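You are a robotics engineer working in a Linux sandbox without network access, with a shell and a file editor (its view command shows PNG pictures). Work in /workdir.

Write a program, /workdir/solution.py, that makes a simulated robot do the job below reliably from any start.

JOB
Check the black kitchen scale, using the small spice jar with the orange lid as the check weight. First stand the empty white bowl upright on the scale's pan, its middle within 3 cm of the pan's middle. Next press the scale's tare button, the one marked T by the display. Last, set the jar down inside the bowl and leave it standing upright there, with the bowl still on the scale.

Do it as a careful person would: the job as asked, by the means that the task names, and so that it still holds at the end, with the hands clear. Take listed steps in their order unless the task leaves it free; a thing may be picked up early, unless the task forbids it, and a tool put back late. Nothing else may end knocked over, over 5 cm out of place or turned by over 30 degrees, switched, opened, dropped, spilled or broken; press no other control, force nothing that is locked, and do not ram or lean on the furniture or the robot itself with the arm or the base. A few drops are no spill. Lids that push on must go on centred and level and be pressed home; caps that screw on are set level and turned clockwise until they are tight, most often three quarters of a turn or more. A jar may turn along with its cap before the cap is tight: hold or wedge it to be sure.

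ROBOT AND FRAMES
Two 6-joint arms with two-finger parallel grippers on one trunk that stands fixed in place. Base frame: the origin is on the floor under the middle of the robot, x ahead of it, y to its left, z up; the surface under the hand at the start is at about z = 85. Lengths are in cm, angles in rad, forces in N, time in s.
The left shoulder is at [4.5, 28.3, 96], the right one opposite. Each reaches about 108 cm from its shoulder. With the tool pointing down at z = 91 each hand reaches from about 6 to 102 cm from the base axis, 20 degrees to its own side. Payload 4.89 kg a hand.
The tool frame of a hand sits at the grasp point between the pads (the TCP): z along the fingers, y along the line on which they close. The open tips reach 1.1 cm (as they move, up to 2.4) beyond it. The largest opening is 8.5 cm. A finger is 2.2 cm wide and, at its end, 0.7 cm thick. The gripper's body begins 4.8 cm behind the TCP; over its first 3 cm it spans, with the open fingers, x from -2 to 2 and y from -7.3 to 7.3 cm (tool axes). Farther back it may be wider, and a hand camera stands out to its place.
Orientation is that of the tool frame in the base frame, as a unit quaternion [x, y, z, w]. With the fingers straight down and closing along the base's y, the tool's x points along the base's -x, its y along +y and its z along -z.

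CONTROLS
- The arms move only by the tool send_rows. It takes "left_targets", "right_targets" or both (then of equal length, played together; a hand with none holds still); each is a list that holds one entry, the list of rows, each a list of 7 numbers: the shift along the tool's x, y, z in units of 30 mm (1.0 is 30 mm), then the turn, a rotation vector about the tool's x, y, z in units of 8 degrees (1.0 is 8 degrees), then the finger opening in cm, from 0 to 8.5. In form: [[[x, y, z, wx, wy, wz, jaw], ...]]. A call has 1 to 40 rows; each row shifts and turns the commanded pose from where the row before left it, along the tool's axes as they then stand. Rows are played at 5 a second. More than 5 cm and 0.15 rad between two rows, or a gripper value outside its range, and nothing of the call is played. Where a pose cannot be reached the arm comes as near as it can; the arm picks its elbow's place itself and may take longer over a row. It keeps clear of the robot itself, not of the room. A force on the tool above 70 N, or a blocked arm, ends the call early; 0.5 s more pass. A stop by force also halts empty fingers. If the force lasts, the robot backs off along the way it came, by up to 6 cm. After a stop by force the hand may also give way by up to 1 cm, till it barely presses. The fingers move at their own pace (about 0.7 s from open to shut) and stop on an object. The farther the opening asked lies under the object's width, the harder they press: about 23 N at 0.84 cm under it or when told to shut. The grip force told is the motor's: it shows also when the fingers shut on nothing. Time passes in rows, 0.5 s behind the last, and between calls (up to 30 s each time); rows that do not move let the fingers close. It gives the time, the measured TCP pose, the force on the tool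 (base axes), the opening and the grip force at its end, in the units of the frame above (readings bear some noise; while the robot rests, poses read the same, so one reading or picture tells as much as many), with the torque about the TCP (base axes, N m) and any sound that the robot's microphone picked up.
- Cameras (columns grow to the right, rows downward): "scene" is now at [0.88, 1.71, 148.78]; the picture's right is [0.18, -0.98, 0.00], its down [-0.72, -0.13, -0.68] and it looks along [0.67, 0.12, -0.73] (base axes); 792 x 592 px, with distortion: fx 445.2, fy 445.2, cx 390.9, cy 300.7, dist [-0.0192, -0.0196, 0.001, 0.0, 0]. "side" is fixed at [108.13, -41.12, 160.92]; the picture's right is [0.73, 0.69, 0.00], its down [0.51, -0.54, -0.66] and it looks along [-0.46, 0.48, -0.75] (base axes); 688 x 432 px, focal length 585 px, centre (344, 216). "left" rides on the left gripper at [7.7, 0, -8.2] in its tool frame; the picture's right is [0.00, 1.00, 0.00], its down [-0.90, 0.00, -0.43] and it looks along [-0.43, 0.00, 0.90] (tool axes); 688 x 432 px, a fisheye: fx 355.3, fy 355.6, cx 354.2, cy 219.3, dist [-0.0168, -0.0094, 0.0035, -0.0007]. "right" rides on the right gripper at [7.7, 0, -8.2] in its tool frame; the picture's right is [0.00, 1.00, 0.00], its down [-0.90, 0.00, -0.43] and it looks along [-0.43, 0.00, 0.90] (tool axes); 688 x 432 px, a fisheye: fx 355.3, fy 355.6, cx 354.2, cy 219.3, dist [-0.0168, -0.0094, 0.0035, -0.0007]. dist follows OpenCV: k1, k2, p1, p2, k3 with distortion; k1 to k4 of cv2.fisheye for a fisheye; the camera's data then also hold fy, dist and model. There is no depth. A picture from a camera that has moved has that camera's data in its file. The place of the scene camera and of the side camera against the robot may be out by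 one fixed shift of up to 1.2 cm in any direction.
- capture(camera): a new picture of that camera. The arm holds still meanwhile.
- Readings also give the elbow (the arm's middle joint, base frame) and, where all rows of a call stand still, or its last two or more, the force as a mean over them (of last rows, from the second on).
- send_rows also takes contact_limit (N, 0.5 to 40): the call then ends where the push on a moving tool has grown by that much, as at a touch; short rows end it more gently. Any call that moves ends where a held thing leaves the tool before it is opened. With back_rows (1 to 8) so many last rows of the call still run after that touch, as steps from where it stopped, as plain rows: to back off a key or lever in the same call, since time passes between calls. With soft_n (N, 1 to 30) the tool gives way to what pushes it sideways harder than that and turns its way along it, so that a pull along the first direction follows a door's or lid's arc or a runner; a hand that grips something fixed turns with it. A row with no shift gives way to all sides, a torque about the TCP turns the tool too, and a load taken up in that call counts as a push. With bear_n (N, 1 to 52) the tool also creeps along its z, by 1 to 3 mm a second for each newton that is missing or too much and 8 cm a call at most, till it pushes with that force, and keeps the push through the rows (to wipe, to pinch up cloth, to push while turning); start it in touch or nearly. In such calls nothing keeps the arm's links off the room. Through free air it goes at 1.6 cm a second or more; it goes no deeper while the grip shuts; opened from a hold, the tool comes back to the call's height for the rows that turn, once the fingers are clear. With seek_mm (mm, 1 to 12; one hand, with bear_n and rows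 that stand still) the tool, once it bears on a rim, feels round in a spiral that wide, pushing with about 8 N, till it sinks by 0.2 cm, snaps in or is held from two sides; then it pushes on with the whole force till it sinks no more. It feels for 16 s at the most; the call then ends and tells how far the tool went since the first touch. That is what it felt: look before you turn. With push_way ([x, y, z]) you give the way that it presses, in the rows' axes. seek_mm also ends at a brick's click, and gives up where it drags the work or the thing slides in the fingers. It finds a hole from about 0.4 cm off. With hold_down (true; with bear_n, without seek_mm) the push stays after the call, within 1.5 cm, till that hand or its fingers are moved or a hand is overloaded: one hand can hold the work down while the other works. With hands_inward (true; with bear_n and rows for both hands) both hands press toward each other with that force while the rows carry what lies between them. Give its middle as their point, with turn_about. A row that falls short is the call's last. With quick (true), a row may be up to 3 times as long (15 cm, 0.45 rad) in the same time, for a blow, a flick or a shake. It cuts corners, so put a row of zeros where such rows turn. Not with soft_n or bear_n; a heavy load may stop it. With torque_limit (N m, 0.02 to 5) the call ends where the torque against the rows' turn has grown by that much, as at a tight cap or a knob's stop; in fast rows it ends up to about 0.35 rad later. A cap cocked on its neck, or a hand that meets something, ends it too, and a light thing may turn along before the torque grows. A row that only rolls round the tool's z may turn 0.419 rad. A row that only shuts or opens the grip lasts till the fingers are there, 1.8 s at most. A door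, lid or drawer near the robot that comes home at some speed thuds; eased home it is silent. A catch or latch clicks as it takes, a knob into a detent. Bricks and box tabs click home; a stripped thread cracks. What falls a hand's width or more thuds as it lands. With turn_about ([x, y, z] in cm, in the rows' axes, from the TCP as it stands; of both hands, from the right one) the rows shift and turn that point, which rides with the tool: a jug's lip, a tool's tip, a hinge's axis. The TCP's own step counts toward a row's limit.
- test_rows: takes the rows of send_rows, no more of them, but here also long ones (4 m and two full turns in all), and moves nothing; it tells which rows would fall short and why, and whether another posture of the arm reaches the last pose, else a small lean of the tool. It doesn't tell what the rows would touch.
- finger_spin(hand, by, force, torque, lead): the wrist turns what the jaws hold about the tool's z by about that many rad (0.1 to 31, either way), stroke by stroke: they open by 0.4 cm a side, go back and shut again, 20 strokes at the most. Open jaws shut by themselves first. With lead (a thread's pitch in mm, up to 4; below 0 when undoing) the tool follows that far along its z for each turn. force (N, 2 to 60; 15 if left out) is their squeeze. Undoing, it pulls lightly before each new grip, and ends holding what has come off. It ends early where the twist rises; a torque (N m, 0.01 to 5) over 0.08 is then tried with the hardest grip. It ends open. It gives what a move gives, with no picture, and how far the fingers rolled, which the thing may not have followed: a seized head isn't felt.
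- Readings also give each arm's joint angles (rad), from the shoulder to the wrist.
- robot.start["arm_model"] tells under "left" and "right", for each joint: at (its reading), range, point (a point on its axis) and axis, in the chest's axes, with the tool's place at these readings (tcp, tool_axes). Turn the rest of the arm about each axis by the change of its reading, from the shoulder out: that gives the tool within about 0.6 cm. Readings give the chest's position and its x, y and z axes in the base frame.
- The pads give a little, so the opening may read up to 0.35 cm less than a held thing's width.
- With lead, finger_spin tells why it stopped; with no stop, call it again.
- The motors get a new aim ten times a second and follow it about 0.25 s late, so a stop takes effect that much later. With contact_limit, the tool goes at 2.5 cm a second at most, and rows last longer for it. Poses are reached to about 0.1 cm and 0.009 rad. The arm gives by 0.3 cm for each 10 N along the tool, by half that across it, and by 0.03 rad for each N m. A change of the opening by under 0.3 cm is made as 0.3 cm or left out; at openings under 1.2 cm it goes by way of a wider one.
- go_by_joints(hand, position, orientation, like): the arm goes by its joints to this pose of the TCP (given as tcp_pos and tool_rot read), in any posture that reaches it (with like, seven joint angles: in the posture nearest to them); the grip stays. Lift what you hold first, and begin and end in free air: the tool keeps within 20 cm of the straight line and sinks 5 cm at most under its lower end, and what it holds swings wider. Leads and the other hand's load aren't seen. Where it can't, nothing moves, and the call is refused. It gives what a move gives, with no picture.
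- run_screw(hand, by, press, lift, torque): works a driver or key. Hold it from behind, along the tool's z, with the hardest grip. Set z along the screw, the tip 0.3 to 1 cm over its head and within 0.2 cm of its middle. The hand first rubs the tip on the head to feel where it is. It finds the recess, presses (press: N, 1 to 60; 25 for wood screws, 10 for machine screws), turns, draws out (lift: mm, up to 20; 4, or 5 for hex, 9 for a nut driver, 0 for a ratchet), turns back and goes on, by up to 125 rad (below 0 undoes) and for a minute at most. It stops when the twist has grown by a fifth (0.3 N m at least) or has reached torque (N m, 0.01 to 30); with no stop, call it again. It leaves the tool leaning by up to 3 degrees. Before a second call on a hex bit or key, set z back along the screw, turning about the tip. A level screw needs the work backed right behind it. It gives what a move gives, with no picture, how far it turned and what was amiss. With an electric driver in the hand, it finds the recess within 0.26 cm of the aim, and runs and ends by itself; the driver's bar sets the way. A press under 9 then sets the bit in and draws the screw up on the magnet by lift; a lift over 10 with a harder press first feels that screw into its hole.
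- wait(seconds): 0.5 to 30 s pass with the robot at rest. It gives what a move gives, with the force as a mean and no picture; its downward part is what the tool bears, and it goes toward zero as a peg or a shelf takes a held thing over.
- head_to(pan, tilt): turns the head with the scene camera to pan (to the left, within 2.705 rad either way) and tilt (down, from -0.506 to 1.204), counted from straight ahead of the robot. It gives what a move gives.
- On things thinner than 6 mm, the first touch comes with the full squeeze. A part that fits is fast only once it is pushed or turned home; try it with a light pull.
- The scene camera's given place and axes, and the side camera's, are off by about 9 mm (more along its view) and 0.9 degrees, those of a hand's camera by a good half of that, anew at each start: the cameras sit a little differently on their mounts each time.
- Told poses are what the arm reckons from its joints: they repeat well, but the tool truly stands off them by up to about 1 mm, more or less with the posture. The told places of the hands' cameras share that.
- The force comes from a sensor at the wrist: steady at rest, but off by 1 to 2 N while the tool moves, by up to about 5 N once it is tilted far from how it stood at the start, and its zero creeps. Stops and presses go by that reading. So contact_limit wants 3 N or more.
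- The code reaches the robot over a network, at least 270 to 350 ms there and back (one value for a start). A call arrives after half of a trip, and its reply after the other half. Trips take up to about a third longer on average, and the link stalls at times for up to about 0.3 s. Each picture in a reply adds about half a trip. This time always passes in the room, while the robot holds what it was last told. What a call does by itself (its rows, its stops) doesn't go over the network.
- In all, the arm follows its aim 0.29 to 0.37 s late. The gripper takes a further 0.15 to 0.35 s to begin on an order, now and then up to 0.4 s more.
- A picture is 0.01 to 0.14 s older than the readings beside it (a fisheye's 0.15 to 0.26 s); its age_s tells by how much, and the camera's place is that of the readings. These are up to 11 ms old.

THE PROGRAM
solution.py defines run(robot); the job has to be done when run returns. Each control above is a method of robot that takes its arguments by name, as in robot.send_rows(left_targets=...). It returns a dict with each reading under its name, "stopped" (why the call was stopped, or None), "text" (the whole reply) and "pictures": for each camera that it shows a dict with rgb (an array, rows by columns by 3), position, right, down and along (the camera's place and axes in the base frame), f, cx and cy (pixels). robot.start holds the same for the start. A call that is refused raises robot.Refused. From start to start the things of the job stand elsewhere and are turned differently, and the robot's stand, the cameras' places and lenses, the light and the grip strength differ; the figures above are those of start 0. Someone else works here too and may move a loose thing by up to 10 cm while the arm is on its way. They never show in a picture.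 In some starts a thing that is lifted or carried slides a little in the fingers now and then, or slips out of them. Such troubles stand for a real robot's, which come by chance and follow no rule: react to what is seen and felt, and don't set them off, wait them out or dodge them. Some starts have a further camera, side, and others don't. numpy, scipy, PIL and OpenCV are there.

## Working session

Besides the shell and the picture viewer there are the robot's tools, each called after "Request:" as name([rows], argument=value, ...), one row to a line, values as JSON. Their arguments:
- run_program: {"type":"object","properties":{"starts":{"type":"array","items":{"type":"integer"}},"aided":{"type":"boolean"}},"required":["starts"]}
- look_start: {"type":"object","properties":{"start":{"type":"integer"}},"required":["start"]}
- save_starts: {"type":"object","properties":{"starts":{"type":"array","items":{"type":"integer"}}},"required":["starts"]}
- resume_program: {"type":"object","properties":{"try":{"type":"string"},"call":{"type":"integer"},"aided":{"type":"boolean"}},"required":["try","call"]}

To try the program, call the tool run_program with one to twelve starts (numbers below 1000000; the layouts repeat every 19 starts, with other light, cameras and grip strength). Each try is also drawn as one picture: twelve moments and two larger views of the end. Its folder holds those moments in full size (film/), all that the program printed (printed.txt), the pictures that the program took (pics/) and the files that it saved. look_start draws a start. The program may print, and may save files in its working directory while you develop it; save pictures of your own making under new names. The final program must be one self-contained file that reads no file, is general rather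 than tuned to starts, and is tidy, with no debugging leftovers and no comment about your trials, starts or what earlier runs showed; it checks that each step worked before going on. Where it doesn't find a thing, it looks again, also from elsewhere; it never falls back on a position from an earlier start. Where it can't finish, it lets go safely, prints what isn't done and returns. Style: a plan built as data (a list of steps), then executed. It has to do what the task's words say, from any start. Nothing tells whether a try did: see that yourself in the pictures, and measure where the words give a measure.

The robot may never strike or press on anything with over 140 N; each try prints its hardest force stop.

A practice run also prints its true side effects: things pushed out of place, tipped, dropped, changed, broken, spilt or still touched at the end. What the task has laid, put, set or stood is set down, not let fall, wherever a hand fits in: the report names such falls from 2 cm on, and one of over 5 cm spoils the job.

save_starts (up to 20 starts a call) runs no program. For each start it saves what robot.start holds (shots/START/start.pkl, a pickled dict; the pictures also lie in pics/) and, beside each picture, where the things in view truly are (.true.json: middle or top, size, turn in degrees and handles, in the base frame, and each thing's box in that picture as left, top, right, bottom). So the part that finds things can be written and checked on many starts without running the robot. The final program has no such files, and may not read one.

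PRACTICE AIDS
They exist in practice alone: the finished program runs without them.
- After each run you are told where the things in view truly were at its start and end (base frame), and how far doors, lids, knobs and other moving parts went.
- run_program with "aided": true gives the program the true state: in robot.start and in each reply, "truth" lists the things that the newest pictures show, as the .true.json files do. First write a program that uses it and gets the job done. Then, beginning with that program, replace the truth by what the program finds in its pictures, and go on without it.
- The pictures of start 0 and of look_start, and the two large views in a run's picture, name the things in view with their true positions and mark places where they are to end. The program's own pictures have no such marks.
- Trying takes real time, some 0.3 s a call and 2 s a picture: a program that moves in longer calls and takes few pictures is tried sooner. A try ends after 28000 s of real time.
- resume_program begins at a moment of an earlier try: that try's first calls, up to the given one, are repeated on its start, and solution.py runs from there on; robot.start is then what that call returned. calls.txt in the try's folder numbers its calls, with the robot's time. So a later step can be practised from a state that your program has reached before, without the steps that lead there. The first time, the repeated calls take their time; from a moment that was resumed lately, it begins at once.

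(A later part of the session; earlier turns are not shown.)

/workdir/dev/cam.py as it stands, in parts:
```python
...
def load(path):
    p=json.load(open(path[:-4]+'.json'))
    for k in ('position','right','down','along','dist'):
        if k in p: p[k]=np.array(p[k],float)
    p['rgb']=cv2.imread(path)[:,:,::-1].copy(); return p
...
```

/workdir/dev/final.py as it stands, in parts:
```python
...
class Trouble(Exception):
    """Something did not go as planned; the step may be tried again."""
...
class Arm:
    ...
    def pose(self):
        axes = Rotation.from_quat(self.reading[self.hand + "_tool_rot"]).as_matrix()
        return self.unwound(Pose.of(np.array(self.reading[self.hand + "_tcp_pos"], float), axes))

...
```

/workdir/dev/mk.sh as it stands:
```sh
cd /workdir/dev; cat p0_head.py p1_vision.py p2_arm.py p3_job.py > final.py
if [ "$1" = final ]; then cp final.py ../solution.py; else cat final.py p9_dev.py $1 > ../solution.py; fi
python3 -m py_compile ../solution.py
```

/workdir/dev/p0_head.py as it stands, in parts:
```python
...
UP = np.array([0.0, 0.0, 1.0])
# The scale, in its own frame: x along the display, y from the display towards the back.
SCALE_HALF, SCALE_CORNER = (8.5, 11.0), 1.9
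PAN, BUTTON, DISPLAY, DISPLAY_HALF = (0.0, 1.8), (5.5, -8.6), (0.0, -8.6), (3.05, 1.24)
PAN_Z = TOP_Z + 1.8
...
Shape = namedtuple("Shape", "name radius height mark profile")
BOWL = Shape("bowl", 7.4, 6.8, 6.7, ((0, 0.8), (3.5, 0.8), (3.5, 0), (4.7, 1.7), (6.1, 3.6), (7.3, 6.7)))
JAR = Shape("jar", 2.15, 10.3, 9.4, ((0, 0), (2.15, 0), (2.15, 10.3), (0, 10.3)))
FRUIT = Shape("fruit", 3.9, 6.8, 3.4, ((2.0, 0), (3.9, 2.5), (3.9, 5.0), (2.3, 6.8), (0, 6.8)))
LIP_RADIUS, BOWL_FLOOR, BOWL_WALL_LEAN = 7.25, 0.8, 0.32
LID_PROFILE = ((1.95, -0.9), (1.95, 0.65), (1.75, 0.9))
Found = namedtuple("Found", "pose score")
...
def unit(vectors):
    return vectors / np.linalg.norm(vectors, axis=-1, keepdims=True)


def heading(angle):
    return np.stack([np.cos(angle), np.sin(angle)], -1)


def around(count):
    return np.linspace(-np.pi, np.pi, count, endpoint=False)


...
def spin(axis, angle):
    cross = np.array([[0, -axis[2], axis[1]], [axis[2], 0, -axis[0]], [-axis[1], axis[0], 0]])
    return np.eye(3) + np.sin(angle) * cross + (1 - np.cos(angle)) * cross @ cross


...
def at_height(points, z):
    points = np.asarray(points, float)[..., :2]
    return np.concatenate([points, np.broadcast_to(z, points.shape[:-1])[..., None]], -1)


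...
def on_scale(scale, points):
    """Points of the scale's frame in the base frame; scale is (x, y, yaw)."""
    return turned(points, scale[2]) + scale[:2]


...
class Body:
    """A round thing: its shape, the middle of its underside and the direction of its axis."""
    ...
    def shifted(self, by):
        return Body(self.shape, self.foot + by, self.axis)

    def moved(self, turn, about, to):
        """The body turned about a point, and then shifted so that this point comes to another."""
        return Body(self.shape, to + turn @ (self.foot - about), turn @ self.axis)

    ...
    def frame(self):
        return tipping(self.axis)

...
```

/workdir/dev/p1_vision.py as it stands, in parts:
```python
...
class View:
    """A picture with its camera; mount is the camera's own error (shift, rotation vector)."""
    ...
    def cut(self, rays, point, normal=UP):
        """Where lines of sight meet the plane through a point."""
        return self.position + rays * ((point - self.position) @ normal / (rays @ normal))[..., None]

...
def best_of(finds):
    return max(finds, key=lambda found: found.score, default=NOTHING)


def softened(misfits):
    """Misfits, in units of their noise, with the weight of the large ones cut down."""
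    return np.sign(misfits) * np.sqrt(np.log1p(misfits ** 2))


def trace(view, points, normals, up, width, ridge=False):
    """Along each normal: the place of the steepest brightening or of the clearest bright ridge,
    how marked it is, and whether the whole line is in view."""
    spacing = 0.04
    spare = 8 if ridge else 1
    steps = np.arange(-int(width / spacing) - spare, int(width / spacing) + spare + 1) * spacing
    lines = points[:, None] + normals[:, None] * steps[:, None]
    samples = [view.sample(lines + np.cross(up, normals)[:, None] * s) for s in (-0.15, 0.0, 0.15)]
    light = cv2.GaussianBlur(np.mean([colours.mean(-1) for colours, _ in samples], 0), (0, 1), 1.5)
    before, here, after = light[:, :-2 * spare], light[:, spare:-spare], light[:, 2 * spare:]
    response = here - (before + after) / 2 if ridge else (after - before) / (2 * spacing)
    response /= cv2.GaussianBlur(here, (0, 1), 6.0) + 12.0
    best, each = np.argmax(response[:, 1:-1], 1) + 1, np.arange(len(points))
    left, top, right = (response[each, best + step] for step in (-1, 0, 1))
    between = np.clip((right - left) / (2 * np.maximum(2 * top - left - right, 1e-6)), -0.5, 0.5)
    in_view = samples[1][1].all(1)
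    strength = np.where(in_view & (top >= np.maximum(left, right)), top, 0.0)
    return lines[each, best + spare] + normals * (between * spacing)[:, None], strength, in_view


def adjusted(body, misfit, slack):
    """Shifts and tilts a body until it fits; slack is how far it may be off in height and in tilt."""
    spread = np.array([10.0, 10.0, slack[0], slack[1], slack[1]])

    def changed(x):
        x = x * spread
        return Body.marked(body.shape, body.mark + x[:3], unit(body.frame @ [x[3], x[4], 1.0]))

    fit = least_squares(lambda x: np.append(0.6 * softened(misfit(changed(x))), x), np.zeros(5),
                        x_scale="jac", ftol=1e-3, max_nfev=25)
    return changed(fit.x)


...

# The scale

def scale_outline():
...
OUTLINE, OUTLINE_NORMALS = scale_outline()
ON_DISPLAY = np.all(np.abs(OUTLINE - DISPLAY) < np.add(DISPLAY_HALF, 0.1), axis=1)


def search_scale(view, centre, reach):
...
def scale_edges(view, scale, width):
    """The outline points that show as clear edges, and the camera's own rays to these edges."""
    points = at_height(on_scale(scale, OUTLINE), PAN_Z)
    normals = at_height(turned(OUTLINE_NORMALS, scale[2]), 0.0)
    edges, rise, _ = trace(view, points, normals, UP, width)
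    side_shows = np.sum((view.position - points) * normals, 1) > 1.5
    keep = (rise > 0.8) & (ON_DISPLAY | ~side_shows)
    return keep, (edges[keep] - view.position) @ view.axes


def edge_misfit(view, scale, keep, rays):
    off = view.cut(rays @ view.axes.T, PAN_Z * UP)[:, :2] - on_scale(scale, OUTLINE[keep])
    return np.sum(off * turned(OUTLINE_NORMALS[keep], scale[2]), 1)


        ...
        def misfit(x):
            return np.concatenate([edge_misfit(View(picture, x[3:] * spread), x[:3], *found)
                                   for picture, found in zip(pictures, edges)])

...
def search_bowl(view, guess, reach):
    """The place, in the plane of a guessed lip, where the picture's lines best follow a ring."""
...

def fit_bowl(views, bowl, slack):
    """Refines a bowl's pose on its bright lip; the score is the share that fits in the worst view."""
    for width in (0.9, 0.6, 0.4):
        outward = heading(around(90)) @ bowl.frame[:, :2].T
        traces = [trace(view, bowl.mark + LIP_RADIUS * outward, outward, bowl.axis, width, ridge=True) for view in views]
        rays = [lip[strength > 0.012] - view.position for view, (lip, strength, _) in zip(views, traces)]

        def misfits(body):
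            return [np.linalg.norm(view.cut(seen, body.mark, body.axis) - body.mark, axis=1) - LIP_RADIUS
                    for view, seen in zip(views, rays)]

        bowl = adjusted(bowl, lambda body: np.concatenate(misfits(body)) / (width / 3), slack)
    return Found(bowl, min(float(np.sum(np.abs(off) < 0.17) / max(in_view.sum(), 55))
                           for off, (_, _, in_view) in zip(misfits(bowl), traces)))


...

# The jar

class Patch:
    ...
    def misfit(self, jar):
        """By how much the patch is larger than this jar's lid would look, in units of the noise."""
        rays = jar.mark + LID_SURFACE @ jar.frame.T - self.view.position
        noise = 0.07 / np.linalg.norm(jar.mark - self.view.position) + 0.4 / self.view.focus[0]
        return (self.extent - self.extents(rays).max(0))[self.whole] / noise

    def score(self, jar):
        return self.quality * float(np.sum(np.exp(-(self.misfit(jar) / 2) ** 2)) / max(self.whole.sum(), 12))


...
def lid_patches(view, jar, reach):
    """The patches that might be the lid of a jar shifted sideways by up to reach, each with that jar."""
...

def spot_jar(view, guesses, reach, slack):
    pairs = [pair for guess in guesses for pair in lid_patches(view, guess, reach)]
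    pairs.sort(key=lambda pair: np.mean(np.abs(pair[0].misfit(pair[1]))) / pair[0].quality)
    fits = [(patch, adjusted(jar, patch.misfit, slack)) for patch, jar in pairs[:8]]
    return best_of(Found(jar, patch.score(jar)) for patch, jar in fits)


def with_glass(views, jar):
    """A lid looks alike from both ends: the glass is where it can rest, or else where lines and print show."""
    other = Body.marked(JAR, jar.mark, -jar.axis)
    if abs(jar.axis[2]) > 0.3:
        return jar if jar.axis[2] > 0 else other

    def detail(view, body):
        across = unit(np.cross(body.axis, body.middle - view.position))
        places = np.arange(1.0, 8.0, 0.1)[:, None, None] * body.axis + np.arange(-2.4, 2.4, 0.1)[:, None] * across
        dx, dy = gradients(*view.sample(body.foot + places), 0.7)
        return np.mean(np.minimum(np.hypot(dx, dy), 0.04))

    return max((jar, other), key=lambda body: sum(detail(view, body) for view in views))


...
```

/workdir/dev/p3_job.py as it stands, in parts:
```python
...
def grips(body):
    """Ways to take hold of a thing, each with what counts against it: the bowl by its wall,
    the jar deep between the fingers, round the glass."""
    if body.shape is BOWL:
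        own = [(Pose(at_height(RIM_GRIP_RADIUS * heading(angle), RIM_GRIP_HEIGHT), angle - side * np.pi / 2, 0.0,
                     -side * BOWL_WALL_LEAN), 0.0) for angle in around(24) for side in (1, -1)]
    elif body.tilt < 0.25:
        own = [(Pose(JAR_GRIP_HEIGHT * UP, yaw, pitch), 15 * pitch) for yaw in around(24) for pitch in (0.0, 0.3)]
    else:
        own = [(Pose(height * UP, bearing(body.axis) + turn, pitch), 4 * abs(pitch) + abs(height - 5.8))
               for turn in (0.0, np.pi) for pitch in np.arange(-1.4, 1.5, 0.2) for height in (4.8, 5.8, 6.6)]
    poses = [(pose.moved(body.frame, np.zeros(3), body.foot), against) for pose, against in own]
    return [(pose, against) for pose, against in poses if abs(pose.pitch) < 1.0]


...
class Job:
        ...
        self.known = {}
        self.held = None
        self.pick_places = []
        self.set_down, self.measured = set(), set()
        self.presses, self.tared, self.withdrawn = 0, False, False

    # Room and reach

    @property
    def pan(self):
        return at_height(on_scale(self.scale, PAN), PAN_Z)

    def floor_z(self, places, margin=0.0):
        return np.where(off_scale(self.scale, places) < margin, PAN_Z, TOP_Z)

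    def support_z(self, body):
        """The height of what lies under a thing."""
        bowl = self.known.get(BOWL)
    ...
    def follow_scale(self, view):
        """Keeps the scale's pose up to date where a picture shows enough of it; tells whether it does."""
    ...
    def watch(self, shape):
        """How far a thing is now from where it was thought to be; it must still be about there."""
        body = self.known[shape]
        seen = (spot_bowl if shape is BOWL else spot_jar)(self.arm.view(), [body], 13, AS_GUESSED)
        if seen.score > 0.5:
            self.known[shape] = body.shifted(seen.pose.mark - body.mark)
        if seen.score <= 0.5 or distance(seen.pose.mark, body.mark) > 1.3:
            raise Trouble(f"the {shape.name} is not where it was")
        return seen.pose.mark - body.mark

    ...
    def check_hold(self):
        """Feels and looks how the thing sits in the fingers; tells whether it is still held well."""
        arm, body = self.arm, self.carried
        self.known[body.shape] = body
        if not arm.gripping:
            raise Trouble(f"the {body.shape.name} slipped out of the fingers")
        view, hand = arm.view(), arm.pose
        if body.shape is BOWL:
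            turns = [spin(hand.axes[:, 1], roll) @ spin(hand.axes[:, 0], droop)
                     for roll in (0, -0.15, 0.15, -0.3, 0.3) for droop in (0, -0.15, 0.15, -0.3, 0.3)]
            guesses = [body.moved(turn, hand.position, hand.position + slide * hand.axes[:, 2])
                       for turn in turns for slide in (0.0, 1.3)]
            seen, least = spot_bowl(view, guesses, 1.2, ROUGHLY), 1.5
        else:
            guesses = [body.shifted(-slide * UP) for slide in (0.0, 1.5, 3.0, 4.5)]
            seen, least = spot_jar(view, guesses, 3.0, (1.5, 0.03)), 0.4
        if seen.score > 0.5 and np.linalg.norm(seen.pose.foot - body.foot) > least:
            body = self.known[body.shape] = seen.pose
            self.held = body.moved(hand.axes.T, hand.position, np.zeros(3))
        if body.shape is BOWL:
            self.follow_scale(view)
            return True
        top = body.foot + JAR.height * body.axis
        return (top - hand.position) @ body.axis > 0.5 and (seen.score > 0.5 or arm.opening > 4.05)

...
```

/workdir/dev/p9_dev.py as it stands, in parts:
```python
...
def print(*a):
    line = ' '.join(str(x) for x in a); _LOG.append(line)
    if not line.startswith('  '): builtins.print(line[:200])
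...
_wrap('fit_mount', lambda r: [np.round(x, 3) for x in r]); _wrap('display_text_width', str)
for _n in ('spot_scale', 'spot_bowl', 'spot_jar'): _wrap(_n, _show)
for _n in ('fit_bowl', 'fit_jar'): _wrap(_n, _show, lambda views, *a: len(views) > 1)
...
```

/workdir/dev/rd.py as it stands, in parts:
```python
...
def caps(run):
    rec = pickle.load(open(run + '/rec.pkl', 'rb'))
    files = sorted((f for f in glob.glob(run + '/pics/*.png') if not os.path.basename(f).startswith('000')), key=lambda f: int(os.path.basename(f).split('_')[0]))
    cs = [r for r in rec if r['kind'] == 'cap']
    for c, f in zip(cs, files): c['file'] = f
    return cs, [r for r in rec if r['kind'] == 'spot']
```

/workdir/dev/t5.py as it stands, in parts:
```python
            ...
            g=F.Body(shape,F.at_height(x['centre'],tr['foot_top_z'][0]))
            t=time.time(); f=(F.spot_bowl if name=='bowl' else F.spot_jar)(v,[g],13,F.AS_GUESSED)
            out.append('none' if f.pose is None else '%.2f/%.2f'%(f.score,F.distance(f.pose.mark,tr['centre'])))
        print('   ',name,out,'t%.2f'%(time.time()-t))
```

```bash
cd /workdir/runs && for s in 5 10; do echo == $s; awk '/plan carry the jar/{f=1} f' 006_start$s/trace.txt | cut -c1-170 | head -52; done; echo == 2;  awk '/plan carry the bowl/{f++} f>=2' 006_start2/trace.txt | cut -c1-170 | head -32
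```

```text
== 5
    plan carry the jar left [58.77 -3.34 91.3  -0.26 -0.    0.  ] [77.59  9.42 87.6 ] -0.26 costs [2.8, 999.0]
  #51 t116.7 r n19 cl [41.73, -47.47, 117.03] F [0.1, 0.3, -0.8] op 8.47 0.0  
  #52 t121.6 l n20 cl [74.49, 6.76, 106.83] F [0.1, 0.0, 0.2] op 8.53 0.1  
  #53 cap left c[77.6, 9.8, 90.2]/0 s[58.7, -3.1, 90.0]/0
    spot_scale [76.6   8.39 -0.8 ] score 0.61
  #54 t126.9 l n19 cl [76.17, 9.67, 104.15] F [0.1, -0.4, 0.2] op 8.53 0.0  
  #55 cap left c[77.6, 9.8, 90.2]/0 s[58.7, -3.1, 90.0]/0
    spot_scale [75.96  7.95 -0.8 ] score 0.53
  #56 t130.7 l n11 cl [73.3, 9.27, 109.7] F [0.1, 0.2, 0.0] op 8.53 0.0  
  #57 cap left c[77.6, 9.8, 90.2]/0 s[58.7, -3.1, 90.0]/0
    spot_scale [76.42  7.97 -0.8 ] score 0.62
  #58 t135.6 l n17 cl [76.29, 6.56, 104.15] F [0.1, -0.1, 0.3] op 8.53 0.1  
  #59 cap left c[77.6, 9.8, 90.2]/0 s[58.7, -3.1, 90.0]/0
    spot_scale [76.45  8.66 -0.8 ] score 0.63
    fit_mount [array([ 0.29 , -0.291, -0.228,  0.001, -0.   , -0.001]), array([76.113,  8.325, -0.801]), 0.019]
  #60 t140.0 l n14 cl [58.67, -3.36, 108.03] F [0.1, -0.1, 0.2] op 8.53 0.1  
  #61 cap left c[77.6, 9.8, 90.2]/0 s[58.7, -3.1, 90.0]/0
    spot_jar mid [58.6 -3.1 90.2] tilt 0 score 0.97 err 0.11
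  #62 t143.8 l n12 cl [58.63, -3.11, 108.02] F [0.1, -0.3, 0.2] op 8.53 0.1  
  #63 cap left c[77.6, 9.8, 90.2]/0 s[58.7, -3.1, 90.0]/0
    fit_jar mid [58.6 -3.  90.2] tilt 0 score 0.82 err 0.12
    plan carry the jar left [58.61 -3.04 91.3  -0.26 -0.    0.  ] [77.59  9.42 87.6 ] -0.26 costs [2.9, 999.0]
  #64 t148.8 l n11 cl [58.59, -2.99, 100.31] F [0.3, 0.0, 0.2] op 7.51 0.0  
  #65 cap left c[77.6, 9.8, 90.2]/0 s[58.7, -3.1, 90.0]/0
    spot_jar mid [58.6 -3.  90.3] tilt 0 score 0.93 err 0.16
  #66 t151.9 l n9 cl4.0 [58.62, -3.08, 95.87] F [-0.2, 0.0, 0.4] op 7.51 0.1  
  #67 cap left c[77.6, 9.8, 90.2]/0 s[58.7, -3.1, 90.0]/0
    spot_jar mid [58.5 -3.  90.4] tilt 0 score 0.94 err 0.28
  #68 t155.1 l n9 cl4.0 [58.51, -3.08, 91.57] F [-0.1, -0.1, 0.5] op 7.51 0.1  
  #69 cap left c[77.6, 9.8, 90.2]/0 s[58.7, -3.1, 90.0]/0
    spot_jar mid [58.5 -3.  90.4] tilt 0 score 0.97 err 0.32
  #70 t157.7 l n3 cl [58.51, -3.07, 91.62] F [-0.2, -0.1, 1.3] op 4.45 30.2  
  #71 t160.4 l n9 cl8.0 [58.47, -3.06, 95.79] F [0.1, -0.2, -1.3] op 4.45 30.2  
  #72 cap left c[77.6, 9.8, 90.2]/0 s[58.6, -3.1, 94.2]/0
    spot_jar mid [58.3 -2.9 94.7] tilt 0 score 0.97 err 0.45
  #73 t166.5 l n23 cl5.0 [67.67, 2.91, 95.88] F [0.2, 0.1, -0.8] op 4.45 29.6  
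  #74 t169.8 l n12 cl8.0 [67.66, 2.86, 101.84] F [-0.1, -0.1, -1.2] op 4.39 28.9  
  #75 cap left c[77.6, 9.8, 90.2]/0 s[67.8, 2.8, 100.2]/0
    spot_jar mid [ 67.6   3.  100.7] tilt 1 score 0.86 err 0.39
  #76 t176.2 l n25 cl5.0 [77.61, 9.49, 101.86] F [-0.2, -0.3, -1.0] op 4.39 28.0  
  #77 cap left c[77.6, 9.8, 90.2]/0 s[77.8, 9.4, 100.2]/0
    spot_jar mid [ 77.    9.6 101.2] tilt 0 score 0.70 err 1.15
slid: jar by [ 0.6 -0.  -0.5], tilt now 0
  #78 t178.0 l n2 cl5.0 [78.21, 9.2, 101.87] F [-0.2, -0.2, -0.9] op 4.35 28.1  
  #79 t181.9 l n15 cl4.0 [78.17, 9.31, 94.49] F [0.2, -0.3, -0.7] op 4.35 28.4  
  #80 t183.7 l n21 cl4.0 [78.15, 9.37, 94.27] F [0.1, -0.2, 0.6] op 4.35 28.1  stopped in row 5 (left hand): the force on the tool changed by as much
  #81 t185.8 l n3 cl [78.16, 9.37, 94.27] F [0.0, 0.0, 0.3] op 7.04 0.0  
  #82 t188.0 l n6 cl [78.11, 9.41, 101.27] F [0.2, 0.2, -0.4] op 7.04 0.1  
  #83 t190.3 l n7 cl [76.23, 9.05, 110.76] F [0.0, 0.1, -0.1] op 8.53 0.0  
  #84 cap left c[77.6, 9.8, 90.2]/0 s[78.3, 9.2, 92.6]/0
    spot_bowl mid [77.4  9.7 90.8] tilt 0 score 0.96 err 0.68
  #85 t194.1 l n12 cl [76.48, 10.74, 111.47] F [0.1, -0.3, -0.1] op 8.53 0.0  
== 10
    plan carry the jar right [57.87  8.43 91.3  -0.26 -0.    0.  ] [69.44  1.89 87.6 ] -0.26 costs [6.6, 2.2]
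  #49 t110.5 r n6 cl [57.89, 8.41, 100.32] F [-0.2, -0.6, 0.1] op 7.52 0.0  
  #50 cap right c[69.7, 2.2, 90.2]/0 s[58.1, 8.7, 90.0]/0
    spot_jar mid [58.   8.5 90.3] tilt 0 score 0.87 err 0.22
  #51 t113.8 r n9 cl4.0 [58.01, 8.56, 95.87] F [0.3, -0.3, 0.0] op 7.52 0.0  
  #52 cap right c[69.7, 2.2, 90.2]/0 s[58.1, 8.7, 90.0]/0
    spot_jar mid [57.8  8.6 90.5] tilt 0 score 0.92 err 0.43
  #53 t117.0 r n9 cl4.0 [57.8, 8.6, 91.65] F [-0.2, -0.3, 0.0] op 7.52 0.1  
  #54 cap right c[69.7, 2.2, 90.2]/0 s[58.1, 8.7, 90.0]/0
    spot_jar mid [57.7  8.7 90.5] tilt 0 score 0.97 err 0.54
  #55 t119.9 r n3 cl [57.83, 8.59, 91.7] F [-0.1, 0.2, 0.7] op 4.24 28.4  
  #56 t122.7 r n9 cl8.0 [57.82, 8.59, 95.82] F [0.4, -0.1, -2.4] op 4.24 35.2  
  #57 cap right c[69.7, 2.2, 90.2]/0 s[58.1, 8.5, 94.1]/0
    spot_jar mid [57.8  8.5 94.5] tilt 0 score 0.94 err 0.40
  #58 t125.2 r n5 cl5.0 [59.52, 7.62, 95.82] F [0.0, 0.2, -1.3] op 4.24 35.7  
  #59 t128.7 r n13 cl8.0 [59.52, 7.61, 101.81] F [0.0, -0.1, -1.5] op 4.24 35.5  
  #60 cap right c[69.7, 2.2, 90.2]/0 s[59.7, 7.6, 100.1]/0
    spot_jar mid [ 59.4   7.5 100.6] tilt 0 score 0.86 err 0.47
  #61 t135.1 r n25 cl5.0 [69.57, 1.86, 101.95] F [-0.7, 0.4, -1.1] op 4.24 35.1  
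  #62 cap right c[69.7, 2.2, 90.2]/0 s[69.8, 1.8, 100.3]/0
    spot_jar mid [ 69.2   1.7 101.1] tilt 0 score 0.83 err 0.90
slid: jar by [ 0.2 -0.2 -0.3], tilt now 0
  #63 t136.8 r n1 cl5.0 [69.83, 2.0, 101.96] F [-0.1, -0.4, -0.7] op 4.24 34.5  
  #64 t140.7 r n15 cl4.0 [69.88, 2.01, 94.6] F [-0.5, -0.2, -1.0] op 4.24 34.8  
  #65 t142.7 r n20 cl4.0 [69.9, 1.99, 94.33] F [0.4, 0.1, 0.8] op 4.24 34.3  stopped in row 5 (right hand): the force on the tool changed by as muc
  #66 t144.8 r n3 cl [69.89, 1.99, 94.33] F [0.3, -0.3, 0.6] op 7.0 0.0  
  #67 t146.9 r n6 cl [69.86, 2.0, 101.29] F [-0.2, -0.5, -0.2] op 7.0 0.1  
  #68 t150.5 r n13 cl [68.46, 0.86, 110.85] F [0.5, -0.4, -0.7] op 8.48 0.1  
  #69 cap right c[69.7, 2.2, 90.2]/0 s[70.2, 1.9, 92.6]/0
    spot_bowl mid [69.5  1.8 90.7] tilt 1 score 0.96 err 0.62
  #70 t154.4 r n12 cl [68.14, 2.25, 111.19] F [0.3, -0.8, -0.7] op 8.48 0.0  
  #71 cap right c[69.7, 2.2, 90.2]/0 s[70.2, 1.9, 92.6]/0
    fit_bowl mid [69.6  1.9 90.6] tilt 3 score 1.00 err 0.46
  #72 t158.4 r n12 cl [69.28, 1.95, 110.48] F [-0.2, 0.0, -0.1] op 8.48 0.1  
  #73 cap right c[69.7, 2.2, 90.2]/0 s[70.2, 1.9, 92.6]/0
    spot_jar mid [69.9  1.5 93.5] tilt 0 score 0.96 err 0.88
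  #74 t162.4 r n12 cl [69.81, 1.67, 111.32] F [0.1, -0.4, 0.1] op 8.48 0.1  
  #75 cap right c[69.7, 2.2, 90.2]/0 s[70.2, 1.9, 92.6]/0
    fit_jar mid [70.1  1.7 92.8] tilt 0 score 0.94 err 0.22
  #76 t168.0 r n21 cl [41.64, -47.41, 117.03] F [0.3, -0.2, -0.1] op 8.48 0.0  
Done.
== 2
    plan carry the bowl left [72.67 40.07 91.1   0.   -0.    0.32] [53.11 48.35 86.8 ] -0.0 costs [0.0, 999.0]
  #14 t37.3 l n9 cl [72.64, 37.23, 99.56] F [0.3, 0.4, 1.1] op 4.52 0.0  
  #15 cap left c[72.6, 47.0, 88.4]/0 s[34.0, 42.1, 90.0]/0
    spot_bowl mid [72.7 47.  88.8] tilt 0 score 0.83 err 0.39
  #16 t40.7 l n9 cl4.0 [72.68, 38.63, 95.78] F [0.0, -0.1, 1.1] op 4.52 0.0  
  #17 cap left c[72.6, 47.0, 88.4]/0 s[34.0, 42.1, 90.0]/0
    spot_bowl mid [72.7 47.  88.8] tilt 0 score 0.81 err 0.43
  #18 t44.1 l n9 cl4.0 [72.65, 40.05, 91.49] F [-0.2, 0.0, 1.0] op 4.52 0.1  
  #19 t46.5 l n3 cl [72.65, 40.06, 91.43] F [0.1, -0.4, 1.5] op 1.07 39.5  
  #20 t49.4 l n9 cl8.0 [72.63, 39.97, 95.51] F [0.0, 0.3, -2.3] op 1.07 40.3  
  #21 cap left c[72.5, 47.5, 92.6]/0 s[34.0, 42.1, 90.0]/0
    spot_bowl mid [72.5 47.3 93. ] tilt 0 score 0.70 err 0.48
    spot_scale [64.96 42.02  0.01] score 0.21
  #22 t55.5 l n21 cl5.0 [62.87, 40.78, 95.58] F [0.2, -0.2, -2.3] op 1.07 39.7  
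  #23 cap left c[62.7, 48.2, 92.5]/1 s[34.0, 42.1, 90.0]/0
    spot_bowl mid [62.6 48.5 92.3] tilt 9 score 0.61 err 0.39
    spot_scale [52.96 46.55  0.  ] score 0.39
slid: bowl by [0.4 1.1 1. ], tilt now 9
  #24 t62.4 l n25 cl5.0 [53.24, 41.33, 97.28] F [0.5, -0.1, -2.9] op 1.07 39.8  
  #25 cap left c[53.3, 48.2, 93.1]/9 s[34.0, 42.1, 90.0]/0
    spot_bowl mid [53.2 48.3 92.9] tilt 4 score 0.63 err 0.25
  #26 t64.4 l n1 cl5.0 [53.13, 41.19, 97.34] F [-0.1, -0.1, -2.8] op 1.07 40.2  
  #27 t66.2 l n4 cl4.0 [53.18, 41.15, 95.7] F [0.5, 0.1, -2.1] op 1.07 39.9  
  #28 t69.0 l n21 cl4.0 [53.16, 41.22, 94.74] F [0.2, 0.2, -1.5] op 1.07 39.2  stopped in row 9 (left hand): the force on the tool changed by as much
  #29 t71.0 l n3 cl [53.16, 41.22, 94.76] F [0.4, 0.1, 1.2] op 3.8 0.0  
  #30 t73.2 l n6 cl [52.86, 40.07, 101.64] F [0.3, -0.2, 0.2] op 3.8 0.1  
  #31 t76.7 l n12 cl [52.25, 47.21, 110.74] F [0.2, -0.4, -0.3] op 8.47 0.0  
  #32 cap left c[53.3, 47.6, 90.2]/0 s[34.0, 42.1, 90.0]/0
    spot_bowl mid [53.4 47.5 90.9] tilt 2 score 0.97 err 0.66
  #33 t80.8 l n12 cl [51.74, 47.83, 111.46] F [0.2, -0.6, -0.6] op 8.47 0.0  
  #34 cap left c[53.3, 47.6, 90.2]/0 s[34.0, 42.1, 90.0]/0
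    fit_bowl mid [53.5 47.7 90.6] tilt 4 score 1.00 err 0.45
```

```bash
cd /workdir/dev && python3 - <<'E'
s=open('p1_vision.py').read()
old=s[s.index("def adjusted"):s.index("# The scale\n")]
new='''# How far a guessed pose may be off: sideways, in height and in tilt.
AS_GUESSED, ROUGHLY, FREELY = (10.0, 0.15, 0.015), (10.0, 1.0, 0.12), (10.0, 3.0, 0.6)


def adjusted(body, misfit, slack, pivot=None):
    """Shifts a body, and tilts it about a pivot, until it fits."""
    spread, pivot = np.repeat(slack, (2, 1, 2)), body.mark if pivot is None else pivot

    def changed(x):
        x = x * spread
        return body.moved(Rotation.from_rotvec(body.frame[:, :2] @ x[3:]).as_matrix(), pivot, pivot + x[:3])

    fit = least_squares(lambda x: np.append(0.6 * softened(misfit(changed(x))), x), np.zeros(5),
                        x_scale="jac", ftol=1e-3, max_nfev=25)
    return changed(fit.x)


'''
s=s.replace(old,new)
s=s.replace("def trace(view, points, normals, up, width, ridge=False):","def trace(view, points, normals, tangents, width, ridge=False):")
s=s.replace("lines + np.cross(up, normals)[:, None] * s","lines + tangents[:, None] * s")
s=s.replace("ON_DISPLAY = np.all(np.abs(OUTLINE - DISPLAY) < np.add(DISPLAY_HALF, 0.1), axis=1)\n","ON_DISPLAY = np.all(np.abs(OUTLINE - DISPLAY) < np.add(DISPLAY_HALF, 0.1), axis=1)\nOUTLINE_Z = np.where(ON_DISPLAY, PAN_Z, PAN_Z - SCALE_BEVEL)\n")
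s=s.replace("points = at_height(on_scale(scale, OUTLINE), PAN_Z)\n    normals","points = at_height(on_scale(scale, OUTLINE), OUTLINE_Z)\n    normals")
s=s.replace("trace(view, points, normals, UP, width)","trace(view, points, normals, np.cross(UP, normals), width)")
s=s.replace("view.cut(rays @ view.axes.T, PAN_Z * UP)","view.cut(rays @ view.axes.T, OUTLINE_Z[keep, None] * UP)")
old=s[s.index("def fit_bowl"):s.index("# The jar\n")]
new='''def lip_sights(view, bowl, width):
    """The rays to the bright lip near where it is expected, how squarely each is seen, and how many were sought."""
    outward = heading(around(90)) @ bowl.frame[:, :2].T
    points, tangents = bowl.mark + LIP_RADIUS * outward, np.cross(bowl.axis, outward)
    sights = unit(points - view.position)
    normals = unit(np.cross(tangents, sights))
    lip, strength, sought = trace(view, points, normals, tangents, width, ridge=True)
    outer_wall_shows = np.sum((outward - np.tan(BOWL_WALL_LEAN) * bowl.axis) * sights, 1) < -0.1
    sought &= ~outer_wall_shows
    keep = sought & (strength > 0.012)
    return lip[keep] - view.position, np.abs(np.sum(normals * outward, 1))[keep], sought.sum()


def fit_bowl(views, bowl, slack, pivot=None):
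    """Refines a bowl's pose on its lip; the score is the share of it that fits in the worst view."""
    for width in (0.9, 0.6, 0.4):
        sights = [lip_sights(view, bowl, width) for view in views]

        def misfits(body):
            return [(np.linalg.norm(view.cut(rays, body.mark, body.axis) - body.mark, axis=1) - LIP_RADIUS) * squarely
                    for view, (rays, squarely, _) in zip(views, sights)]

        bowl = adjusted(bowl, lambda body: np.concatenate(misfits(body)) / (width / 3), slack, pivot)
    return Found(bowl, min(float(np.sum(np.abs(off) < 0.15) / max(sought, 45))
                           for off, (_, _, sought) in zip(misfits(bowl), sights)))


def rated_bowl(view, guess, slack, pivot=None):
    bowl, share = fit_bowl([view], guess, slack, pivot)
    return Found(bowl, (share + search_bowl(view, bowl, 0.3).score) / 2)


def spot_bowl(view, guesses, reach, slack):
    rough = sorted((search_bowl(view, guess, reach) for guess in guesses), key=lambda found: -found.score)
    return best_of(rated_bowl(view, found.pose, slack) for found in rough[:3])


def held_bowl(view, bowl, place, axes):
    """A bowl whose wall is pinched at a place: as it was, unless a slid or tipped one fits clearly better."""
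    angles = (0, -0.15, 0.15, -0.3, 0.3)
    guesses = [bowl.moved(spin(axes[:, 1], roll) @ spin(axes[:, 0], droop), place, place + slide * axes[:, 2])
               for roll in angles for droop in angles for slide in (0.0, 1.2)]
    guesses.sort(key=lambda guess: -search_bowl(view, guess, 0.3).score)
    same = rated_bowl(view, bowl, (0.15, 0.3, 0.03), place)
    other = best_of(rated_bowl(view, guess, (0.15, 0.5, 0.06), place) for guess in guesses[:4])
    return other if other.score > max(0.55, same.score + 0.08) else Found(bowl, same.score)


'''
s=s.replace(old,new)
old=s[s.index("def spot_jar"):s.index("def with_glass")]
new='''def best_lid(pairs, slack):
    pairs = sorted(pairs, key=lambda pair: np.mean(np.abs(pair[0].misfit(pair[1]))) / pair[0].quality)
    fits = [(patch, adjusted(jar, patch.misfit, slack)) for patch, jar in pairs[:8]]
    return best_of(Found(jar, patch.score(jar)) for patch, jar in fits)


def spot_jar(view, guesses, reach, slack):
    return best_lid([pair for guess in guesses for pair in lid_patches(view, guess, reach)], slack)


def held_jar(view, jar):
    """A jar between the fingers, which may have slid along its axis."""
    guesses = [jar.shifted(-slide * jar.axis) for slide in range(6)]
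    return best_lid([(patch, guess) for guess in guesses for patch, _ in lid_patches(view, guess, 3.0)], (0.05, 1.0, 0.01))


'''
s=s.replace(old,new)
open('p1_vision.py','w').write(s)
s=open('p0_head.py').read()
s=s.replace("SCALE_HALF, SCALE_CORNER = (8.5, 11.0), 1.9","SCALE_HALF, SCALE_CORNER, SCALE_BEVEL = (8.5, 11.0), 1.9, 0.35")
open('p0_head.py','w').write(s)
E
cat p0_head.py p1_vision.py > vis.py
sed -i "s/F.AS_GUESSED)/F.ROUGHLY)/; s/'%.2f\/%.2f'%(f.score,F.distance(f.pose.mark,tr\['centre'\]))/'%.2f\/%.2f\/%+.2f'%(f.score,F.distance(f.pose.mark,tr['centre']),f.pose.mark[2]-g.mark[2])/" t5.py; python3 t5.py | cut -c1-130
cat > t8.py <<'E'
from rd import *
import vis as F, time, cv2, sys
from scipy.spatial.transform import Rotation
np.set_printoptions(precision=1,suppress=True,linewidth=200)
for run in sys.argv[1:]:
    cs, sp = caps(run); out=[]
    for c in cs:
        if not c.get('held'): continue
        pos,yaw,pitch,lean=c['pose'][c['cam']]
        axes=Rotation.from_euler("ZYX", [yaw, -pitch, lean]).as_matrix()*[-1,1,-1]
        v=F.View(load(c['file']),c['mount'][c['cam']])
        shape=F.BOWL if c['held']=='bowl' else F.JAR
        g=F.Body(shape,*c['known'][c['held']]); tr=c['truth']['cereal bowl' if shape is F.BOWL else 'spice jar']
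        f=F.held_bowl(v,g,pos,axes) if shape is F.BOWL else F.held_jar(v,g)
        out.append('%s %.2f d%s'%(shape.name,f.score,'same' if f.pose is g else f.pose.foot-g.foot if f.pose else None))
    print(run[-10:],out)
E
python3 t8.py ../runs/006_*
```

```text
1 left [ 0.36 -0.08  0.22] [-0.63 -0.48 -0.15] [-0.06 -0.15] -0.1 0.016 t0.5
1 right [ 0.21 -0.35 -0.68] [1.04 0.58 0.53] [0.09 0.07] -0.2 0.03 t0.5
    bowl ['0.97/0.03/+0.09', '0.93/0.07/+0.17', '0.97/0.04/+0.14', '0.84/0.09/+0.12', '0.84/0.11/+0.09'] t0.02
    jar ['0.97/0.21/+0.26', '0.96/0.28/+0.48', '0.96/0.14/+0.20', '0.97/0.14/-0.04'] t0.04
2 left [ 0.33 -0.01  0.03] [0.31 0.17 0.13] [0.13 0.07] -0.1 0.018 t0.4
    bowl ['0.96/0.11/+0.14', '0.83/0.16/+0.15', '0.84/0.17/+0.12', '0.76/0.20/+0.13', '0.97/0.13/+0.19'] t0.02
    jar ['0.96/0.26/-0.38', '0.93/0.15/+0.46', '0.96/0.13/+0.36', '0.94/0.02/+0.08'] t0.04
4 left [ 0.03 -0.28  0.25] [-0.21  0.58  0.04] [-0.02  0.02] -0.5 0.02 t0.5
    bowl ['0.93/0.23/+0.40', '0.85/0.09/+0.18', '0.82/0.07/+0.17', '0.78/0.29/+0.05', '0.97/0.18/+0.20'] t0.02
    jar ['0.95/0.08/-0.02', '0.97/0.21/+0.39', '0.97/0.08/+0.11', '0.96/0.09/-0.02'] t0.05
5 right [-0.62 -0.54  1.02] [ 0.19 -0.91  0.72] [ 0.11 -0.11] 0.2 0.019 t0.5
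    bowl ['0.96/0.23/+0.05', '0.85/0.14/+0.11', '0.76/0.14/+0.02', '0.76/0.14/+0.07', '0.96/0.30/+0.08'] t0.02
    jar ['0.96/0.15/-0.22', '0.93/0.47/+0.44', '0.96/0.30/+0.23', '0.99/0.13/-0.10', '0.96/0.17/-0.26'] t0.03
6 right [0.09 0.41 0.83] [ 0.15  0.9  -0.09] [ 0.01 -0.08] 0.3 0.013 t0.5
    bowl ['0.96/0.15/+0.23', '0.83/1.40/+0.05', '0.96/0.18/+0.33', '0.82/0.32/+0.22', '0.81/0.30/+0.19'] t0.02
    jar ['0.98/0.29/+0.70', '0.96/0.02/-0.03', '0.95/0.03/+0.01', '0.97/0.04/-0.08'] t0.05
7 right [ 0.42  0.12 -1.06] [-0.33  0.81  0.21] [0.13 0.02] -0.1 0.02 t0.5
    bowl ['0.96/0.14/+0.18', '0.83/0.19/+0.21', '0.83/0.16/+0.16', '0.73/0.16/+0.11', '0.97/0.09/+0.16'] t0.02
    jar ['0.97/0.08/-0.08', '0.96/0.30/-0.45', '0.96/0.24/-0.23', '0.98/0.08/+0.03'] t0.04
8 right [0.14 0.14 0.53] [0.26 0.22 0.08] [-0.02 -0.02] -0.7 0.025 t0.5
    bowl ['0.96/0.21/+0.27', '0.81/0.24/+0.23', '0.90/1.17/+0.51', '0.96/0.22/+0.26', '0.80/0.31/+0.34'] t0.02
    jar ['0.96/0.29/+0.35', '0.97/0.03/-0.20', '0.97/0.22/+0.12', '0.95/0.11/-0.08'] t0.04
9 right [ 0.4  -0.12 -0.13] [-0.2   0.51  0.71] [ 0.17 -0.01] -0.6 0.017 t0.5
    bowl ['0.96/0.17/+0.19', '0.85/0.28/+0.15', '0.83/0.30/+0.09', '0.72/0.37/+0.15', '0.93/0.20/+0.20'] t0.02
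    jar ['0.97/0.23/-0.15', '0.97/0.12/+0.23', '0.97/0.21/+0.06', '0.97/0.22/+0.01'] t0.06
10 right [ 0.18 -0.13 -0.01] [-0.6   0.81  0.94] [-0.05 -0.22] 0.0 0.014 t0.4
    bowl ['0.96/0.38/+0.14', '0.82/0.39/+0.19', '0.82/0.34/+0.13', '0.75/0.17/+0.19', '0.97/0.28/+0.14'] t0.02
    jar ['0.97/0.26/+0.10', '0.97/0.39/+0.61', '0.97/0.27/+0.36', '0.97/0.28/+0.22', 'none'] t0.01
11 right [0.1  0.11 0.54] [0.19 0.71 0.02] [ 0.14 -0.13] -0.2 0.019 t0.4
    bowl ['0.96/0.22/+0.27', '0.85/0.36/+0.25', '0.79/0.66/+0.02', '0.96/0.16/+0.33', '0.85/0.36/+0.24'] t0.02
    jar ['0.97/0.23/+0.24', '0.97/0.09/-0.16', '0.96/0.09/-0.09', '0.98/0.11/-0.01'] t0.03
06_start10 ['bowl 0.70 dsame', 'bowl 0.72 dsame', 'bowl 0.65 dsame', 'jar 0.83 d[-0.  -0.   0.1]', 'jar 0.83 d[-0.  -0.   0.1]', 'jar 0.61 d[-0.  -0.   0.1]']
006_start2 ['bowl 0.65 dsame', 'bowl 0.63 dsame', 'bowl 0.61 dsame', 'jar 0.89 d[-0.  0.  0.]', 'jar 0.88 d[-0.  0. -0.]', 'jar 0.83 d[-0.   0.1  0. ]']
006_start5 ['bowl 0.74 dsame', 'bowl 0.74 dsame', 'bowl 0.75 dsame', 'jar 0.90 d[0. 0. 0.]', 'jar 0.82 d[0.  0.  0.1]', 'jar 0.65 d[ 0.   0.  -0.1]']
```

```bash
cd /workdir/dev && sed -i 's/BOWL = Shape("bowl", 7.4, 6.8, 6.7,/BOWL = Shape("bowl", 7.4, 6.8, 6.8,/; s/LIP_RADIUS, BOWL_FLOOR, BOWL_WALL_LEAN = 7.25/LIP_RADIUS, BOWL_FLOOR, BOWL_WALL_LEAN = 7.28/' p0_head.py && python3 - <<'E'
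s=open('p3_job.py').read()
old=s[s.index("        if body.shape is BOWL:\n            turns"):s.index("        if body.shape is BOWL:\n            self.follow_scale(view)")]
new='''        seen = held_bowl(view, body, hand.position, hand.axes) if body.shape is BOWL else held_jar(view, body)
        if seen.score > 0.45 and np.linalg.norm(seen.pose.foot - body.foot) > 0.4:
            body = self.known[body.shape] = seen.pose
            self.held = body.moved(hand.axes.T, hand.position, np.zeros(3))
'''
s=s.replace(old,new).replace("(seen.score > 0.5 or arm.opening > 4.05)","(seen.score > 0.45 or arm.opening > 4.05)")
old=s[s.index("        if seen.score > 0.5:\n            self.known[shape] = body.shifted"):s.index("    @property\n    def carried")]
new='''        if seen.score < 0.55:
            raise Trouble(f"the {shape.name} is not where it was")
        shift = at_height(seen.pose.mark - body.mark, 0.0)
        self.known[shape] = body.shifted(shift)
        if np.linalg.norm(shift) > 1.3:
            raise Trouble(f"the {shape.name} has been moved")
        return shift

'''
s=s.replace(old,new)
open('p3_job.py','w').write(s)
s=open('p9_dev.py').read()
s=s.replace("('spot_scale', 'spot_bowl', 'spot_jar')","('spot_scale', 'spot_bowl', 'spot_jar', 'held_bowl', 'held_jar')")
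open('p9_dev.py','w').write(s)
E
sh mk.sh; cat p0_head.py p1_vision.py > vis.py; python3 - <<'E'
from rd import *
import vis as F
cs,sp=caps('../runs/005_start2'); m=pickle.load(open('/tmp/mount2.pkl','rb'))
for c in cs:
    if c['jaw'] and 3.5<c['jaw']['left']<4.4:
        pos=c['pose']['left'][0]; g=F.Body(F.JAR,pos-7.2*F.UP-[.4,.2,0]); f=F.held_jar(F.View(load(c['file']),m['left']),g)
        print(f.score,f.pose.foot+5*F.UP,c['truth']['spice jar']['centre'])
E
```

```text
0.9431660812705789 [34.03992896 42.17115647 97.25260115] [33.8, 42.2, 97.3]
0.8159693813885123 [53.10617115 49.49302563 97.30044082] [52.7, 49.3, 97.4]
0.8168364318044083 [53.21309204 49.34725538 91.75254435] [52.8, 49.1, 91.9]
0.8155159668341468 [53.20163828 49.33506376 91.75475818] [52.8, 49.1, 91.9]
```

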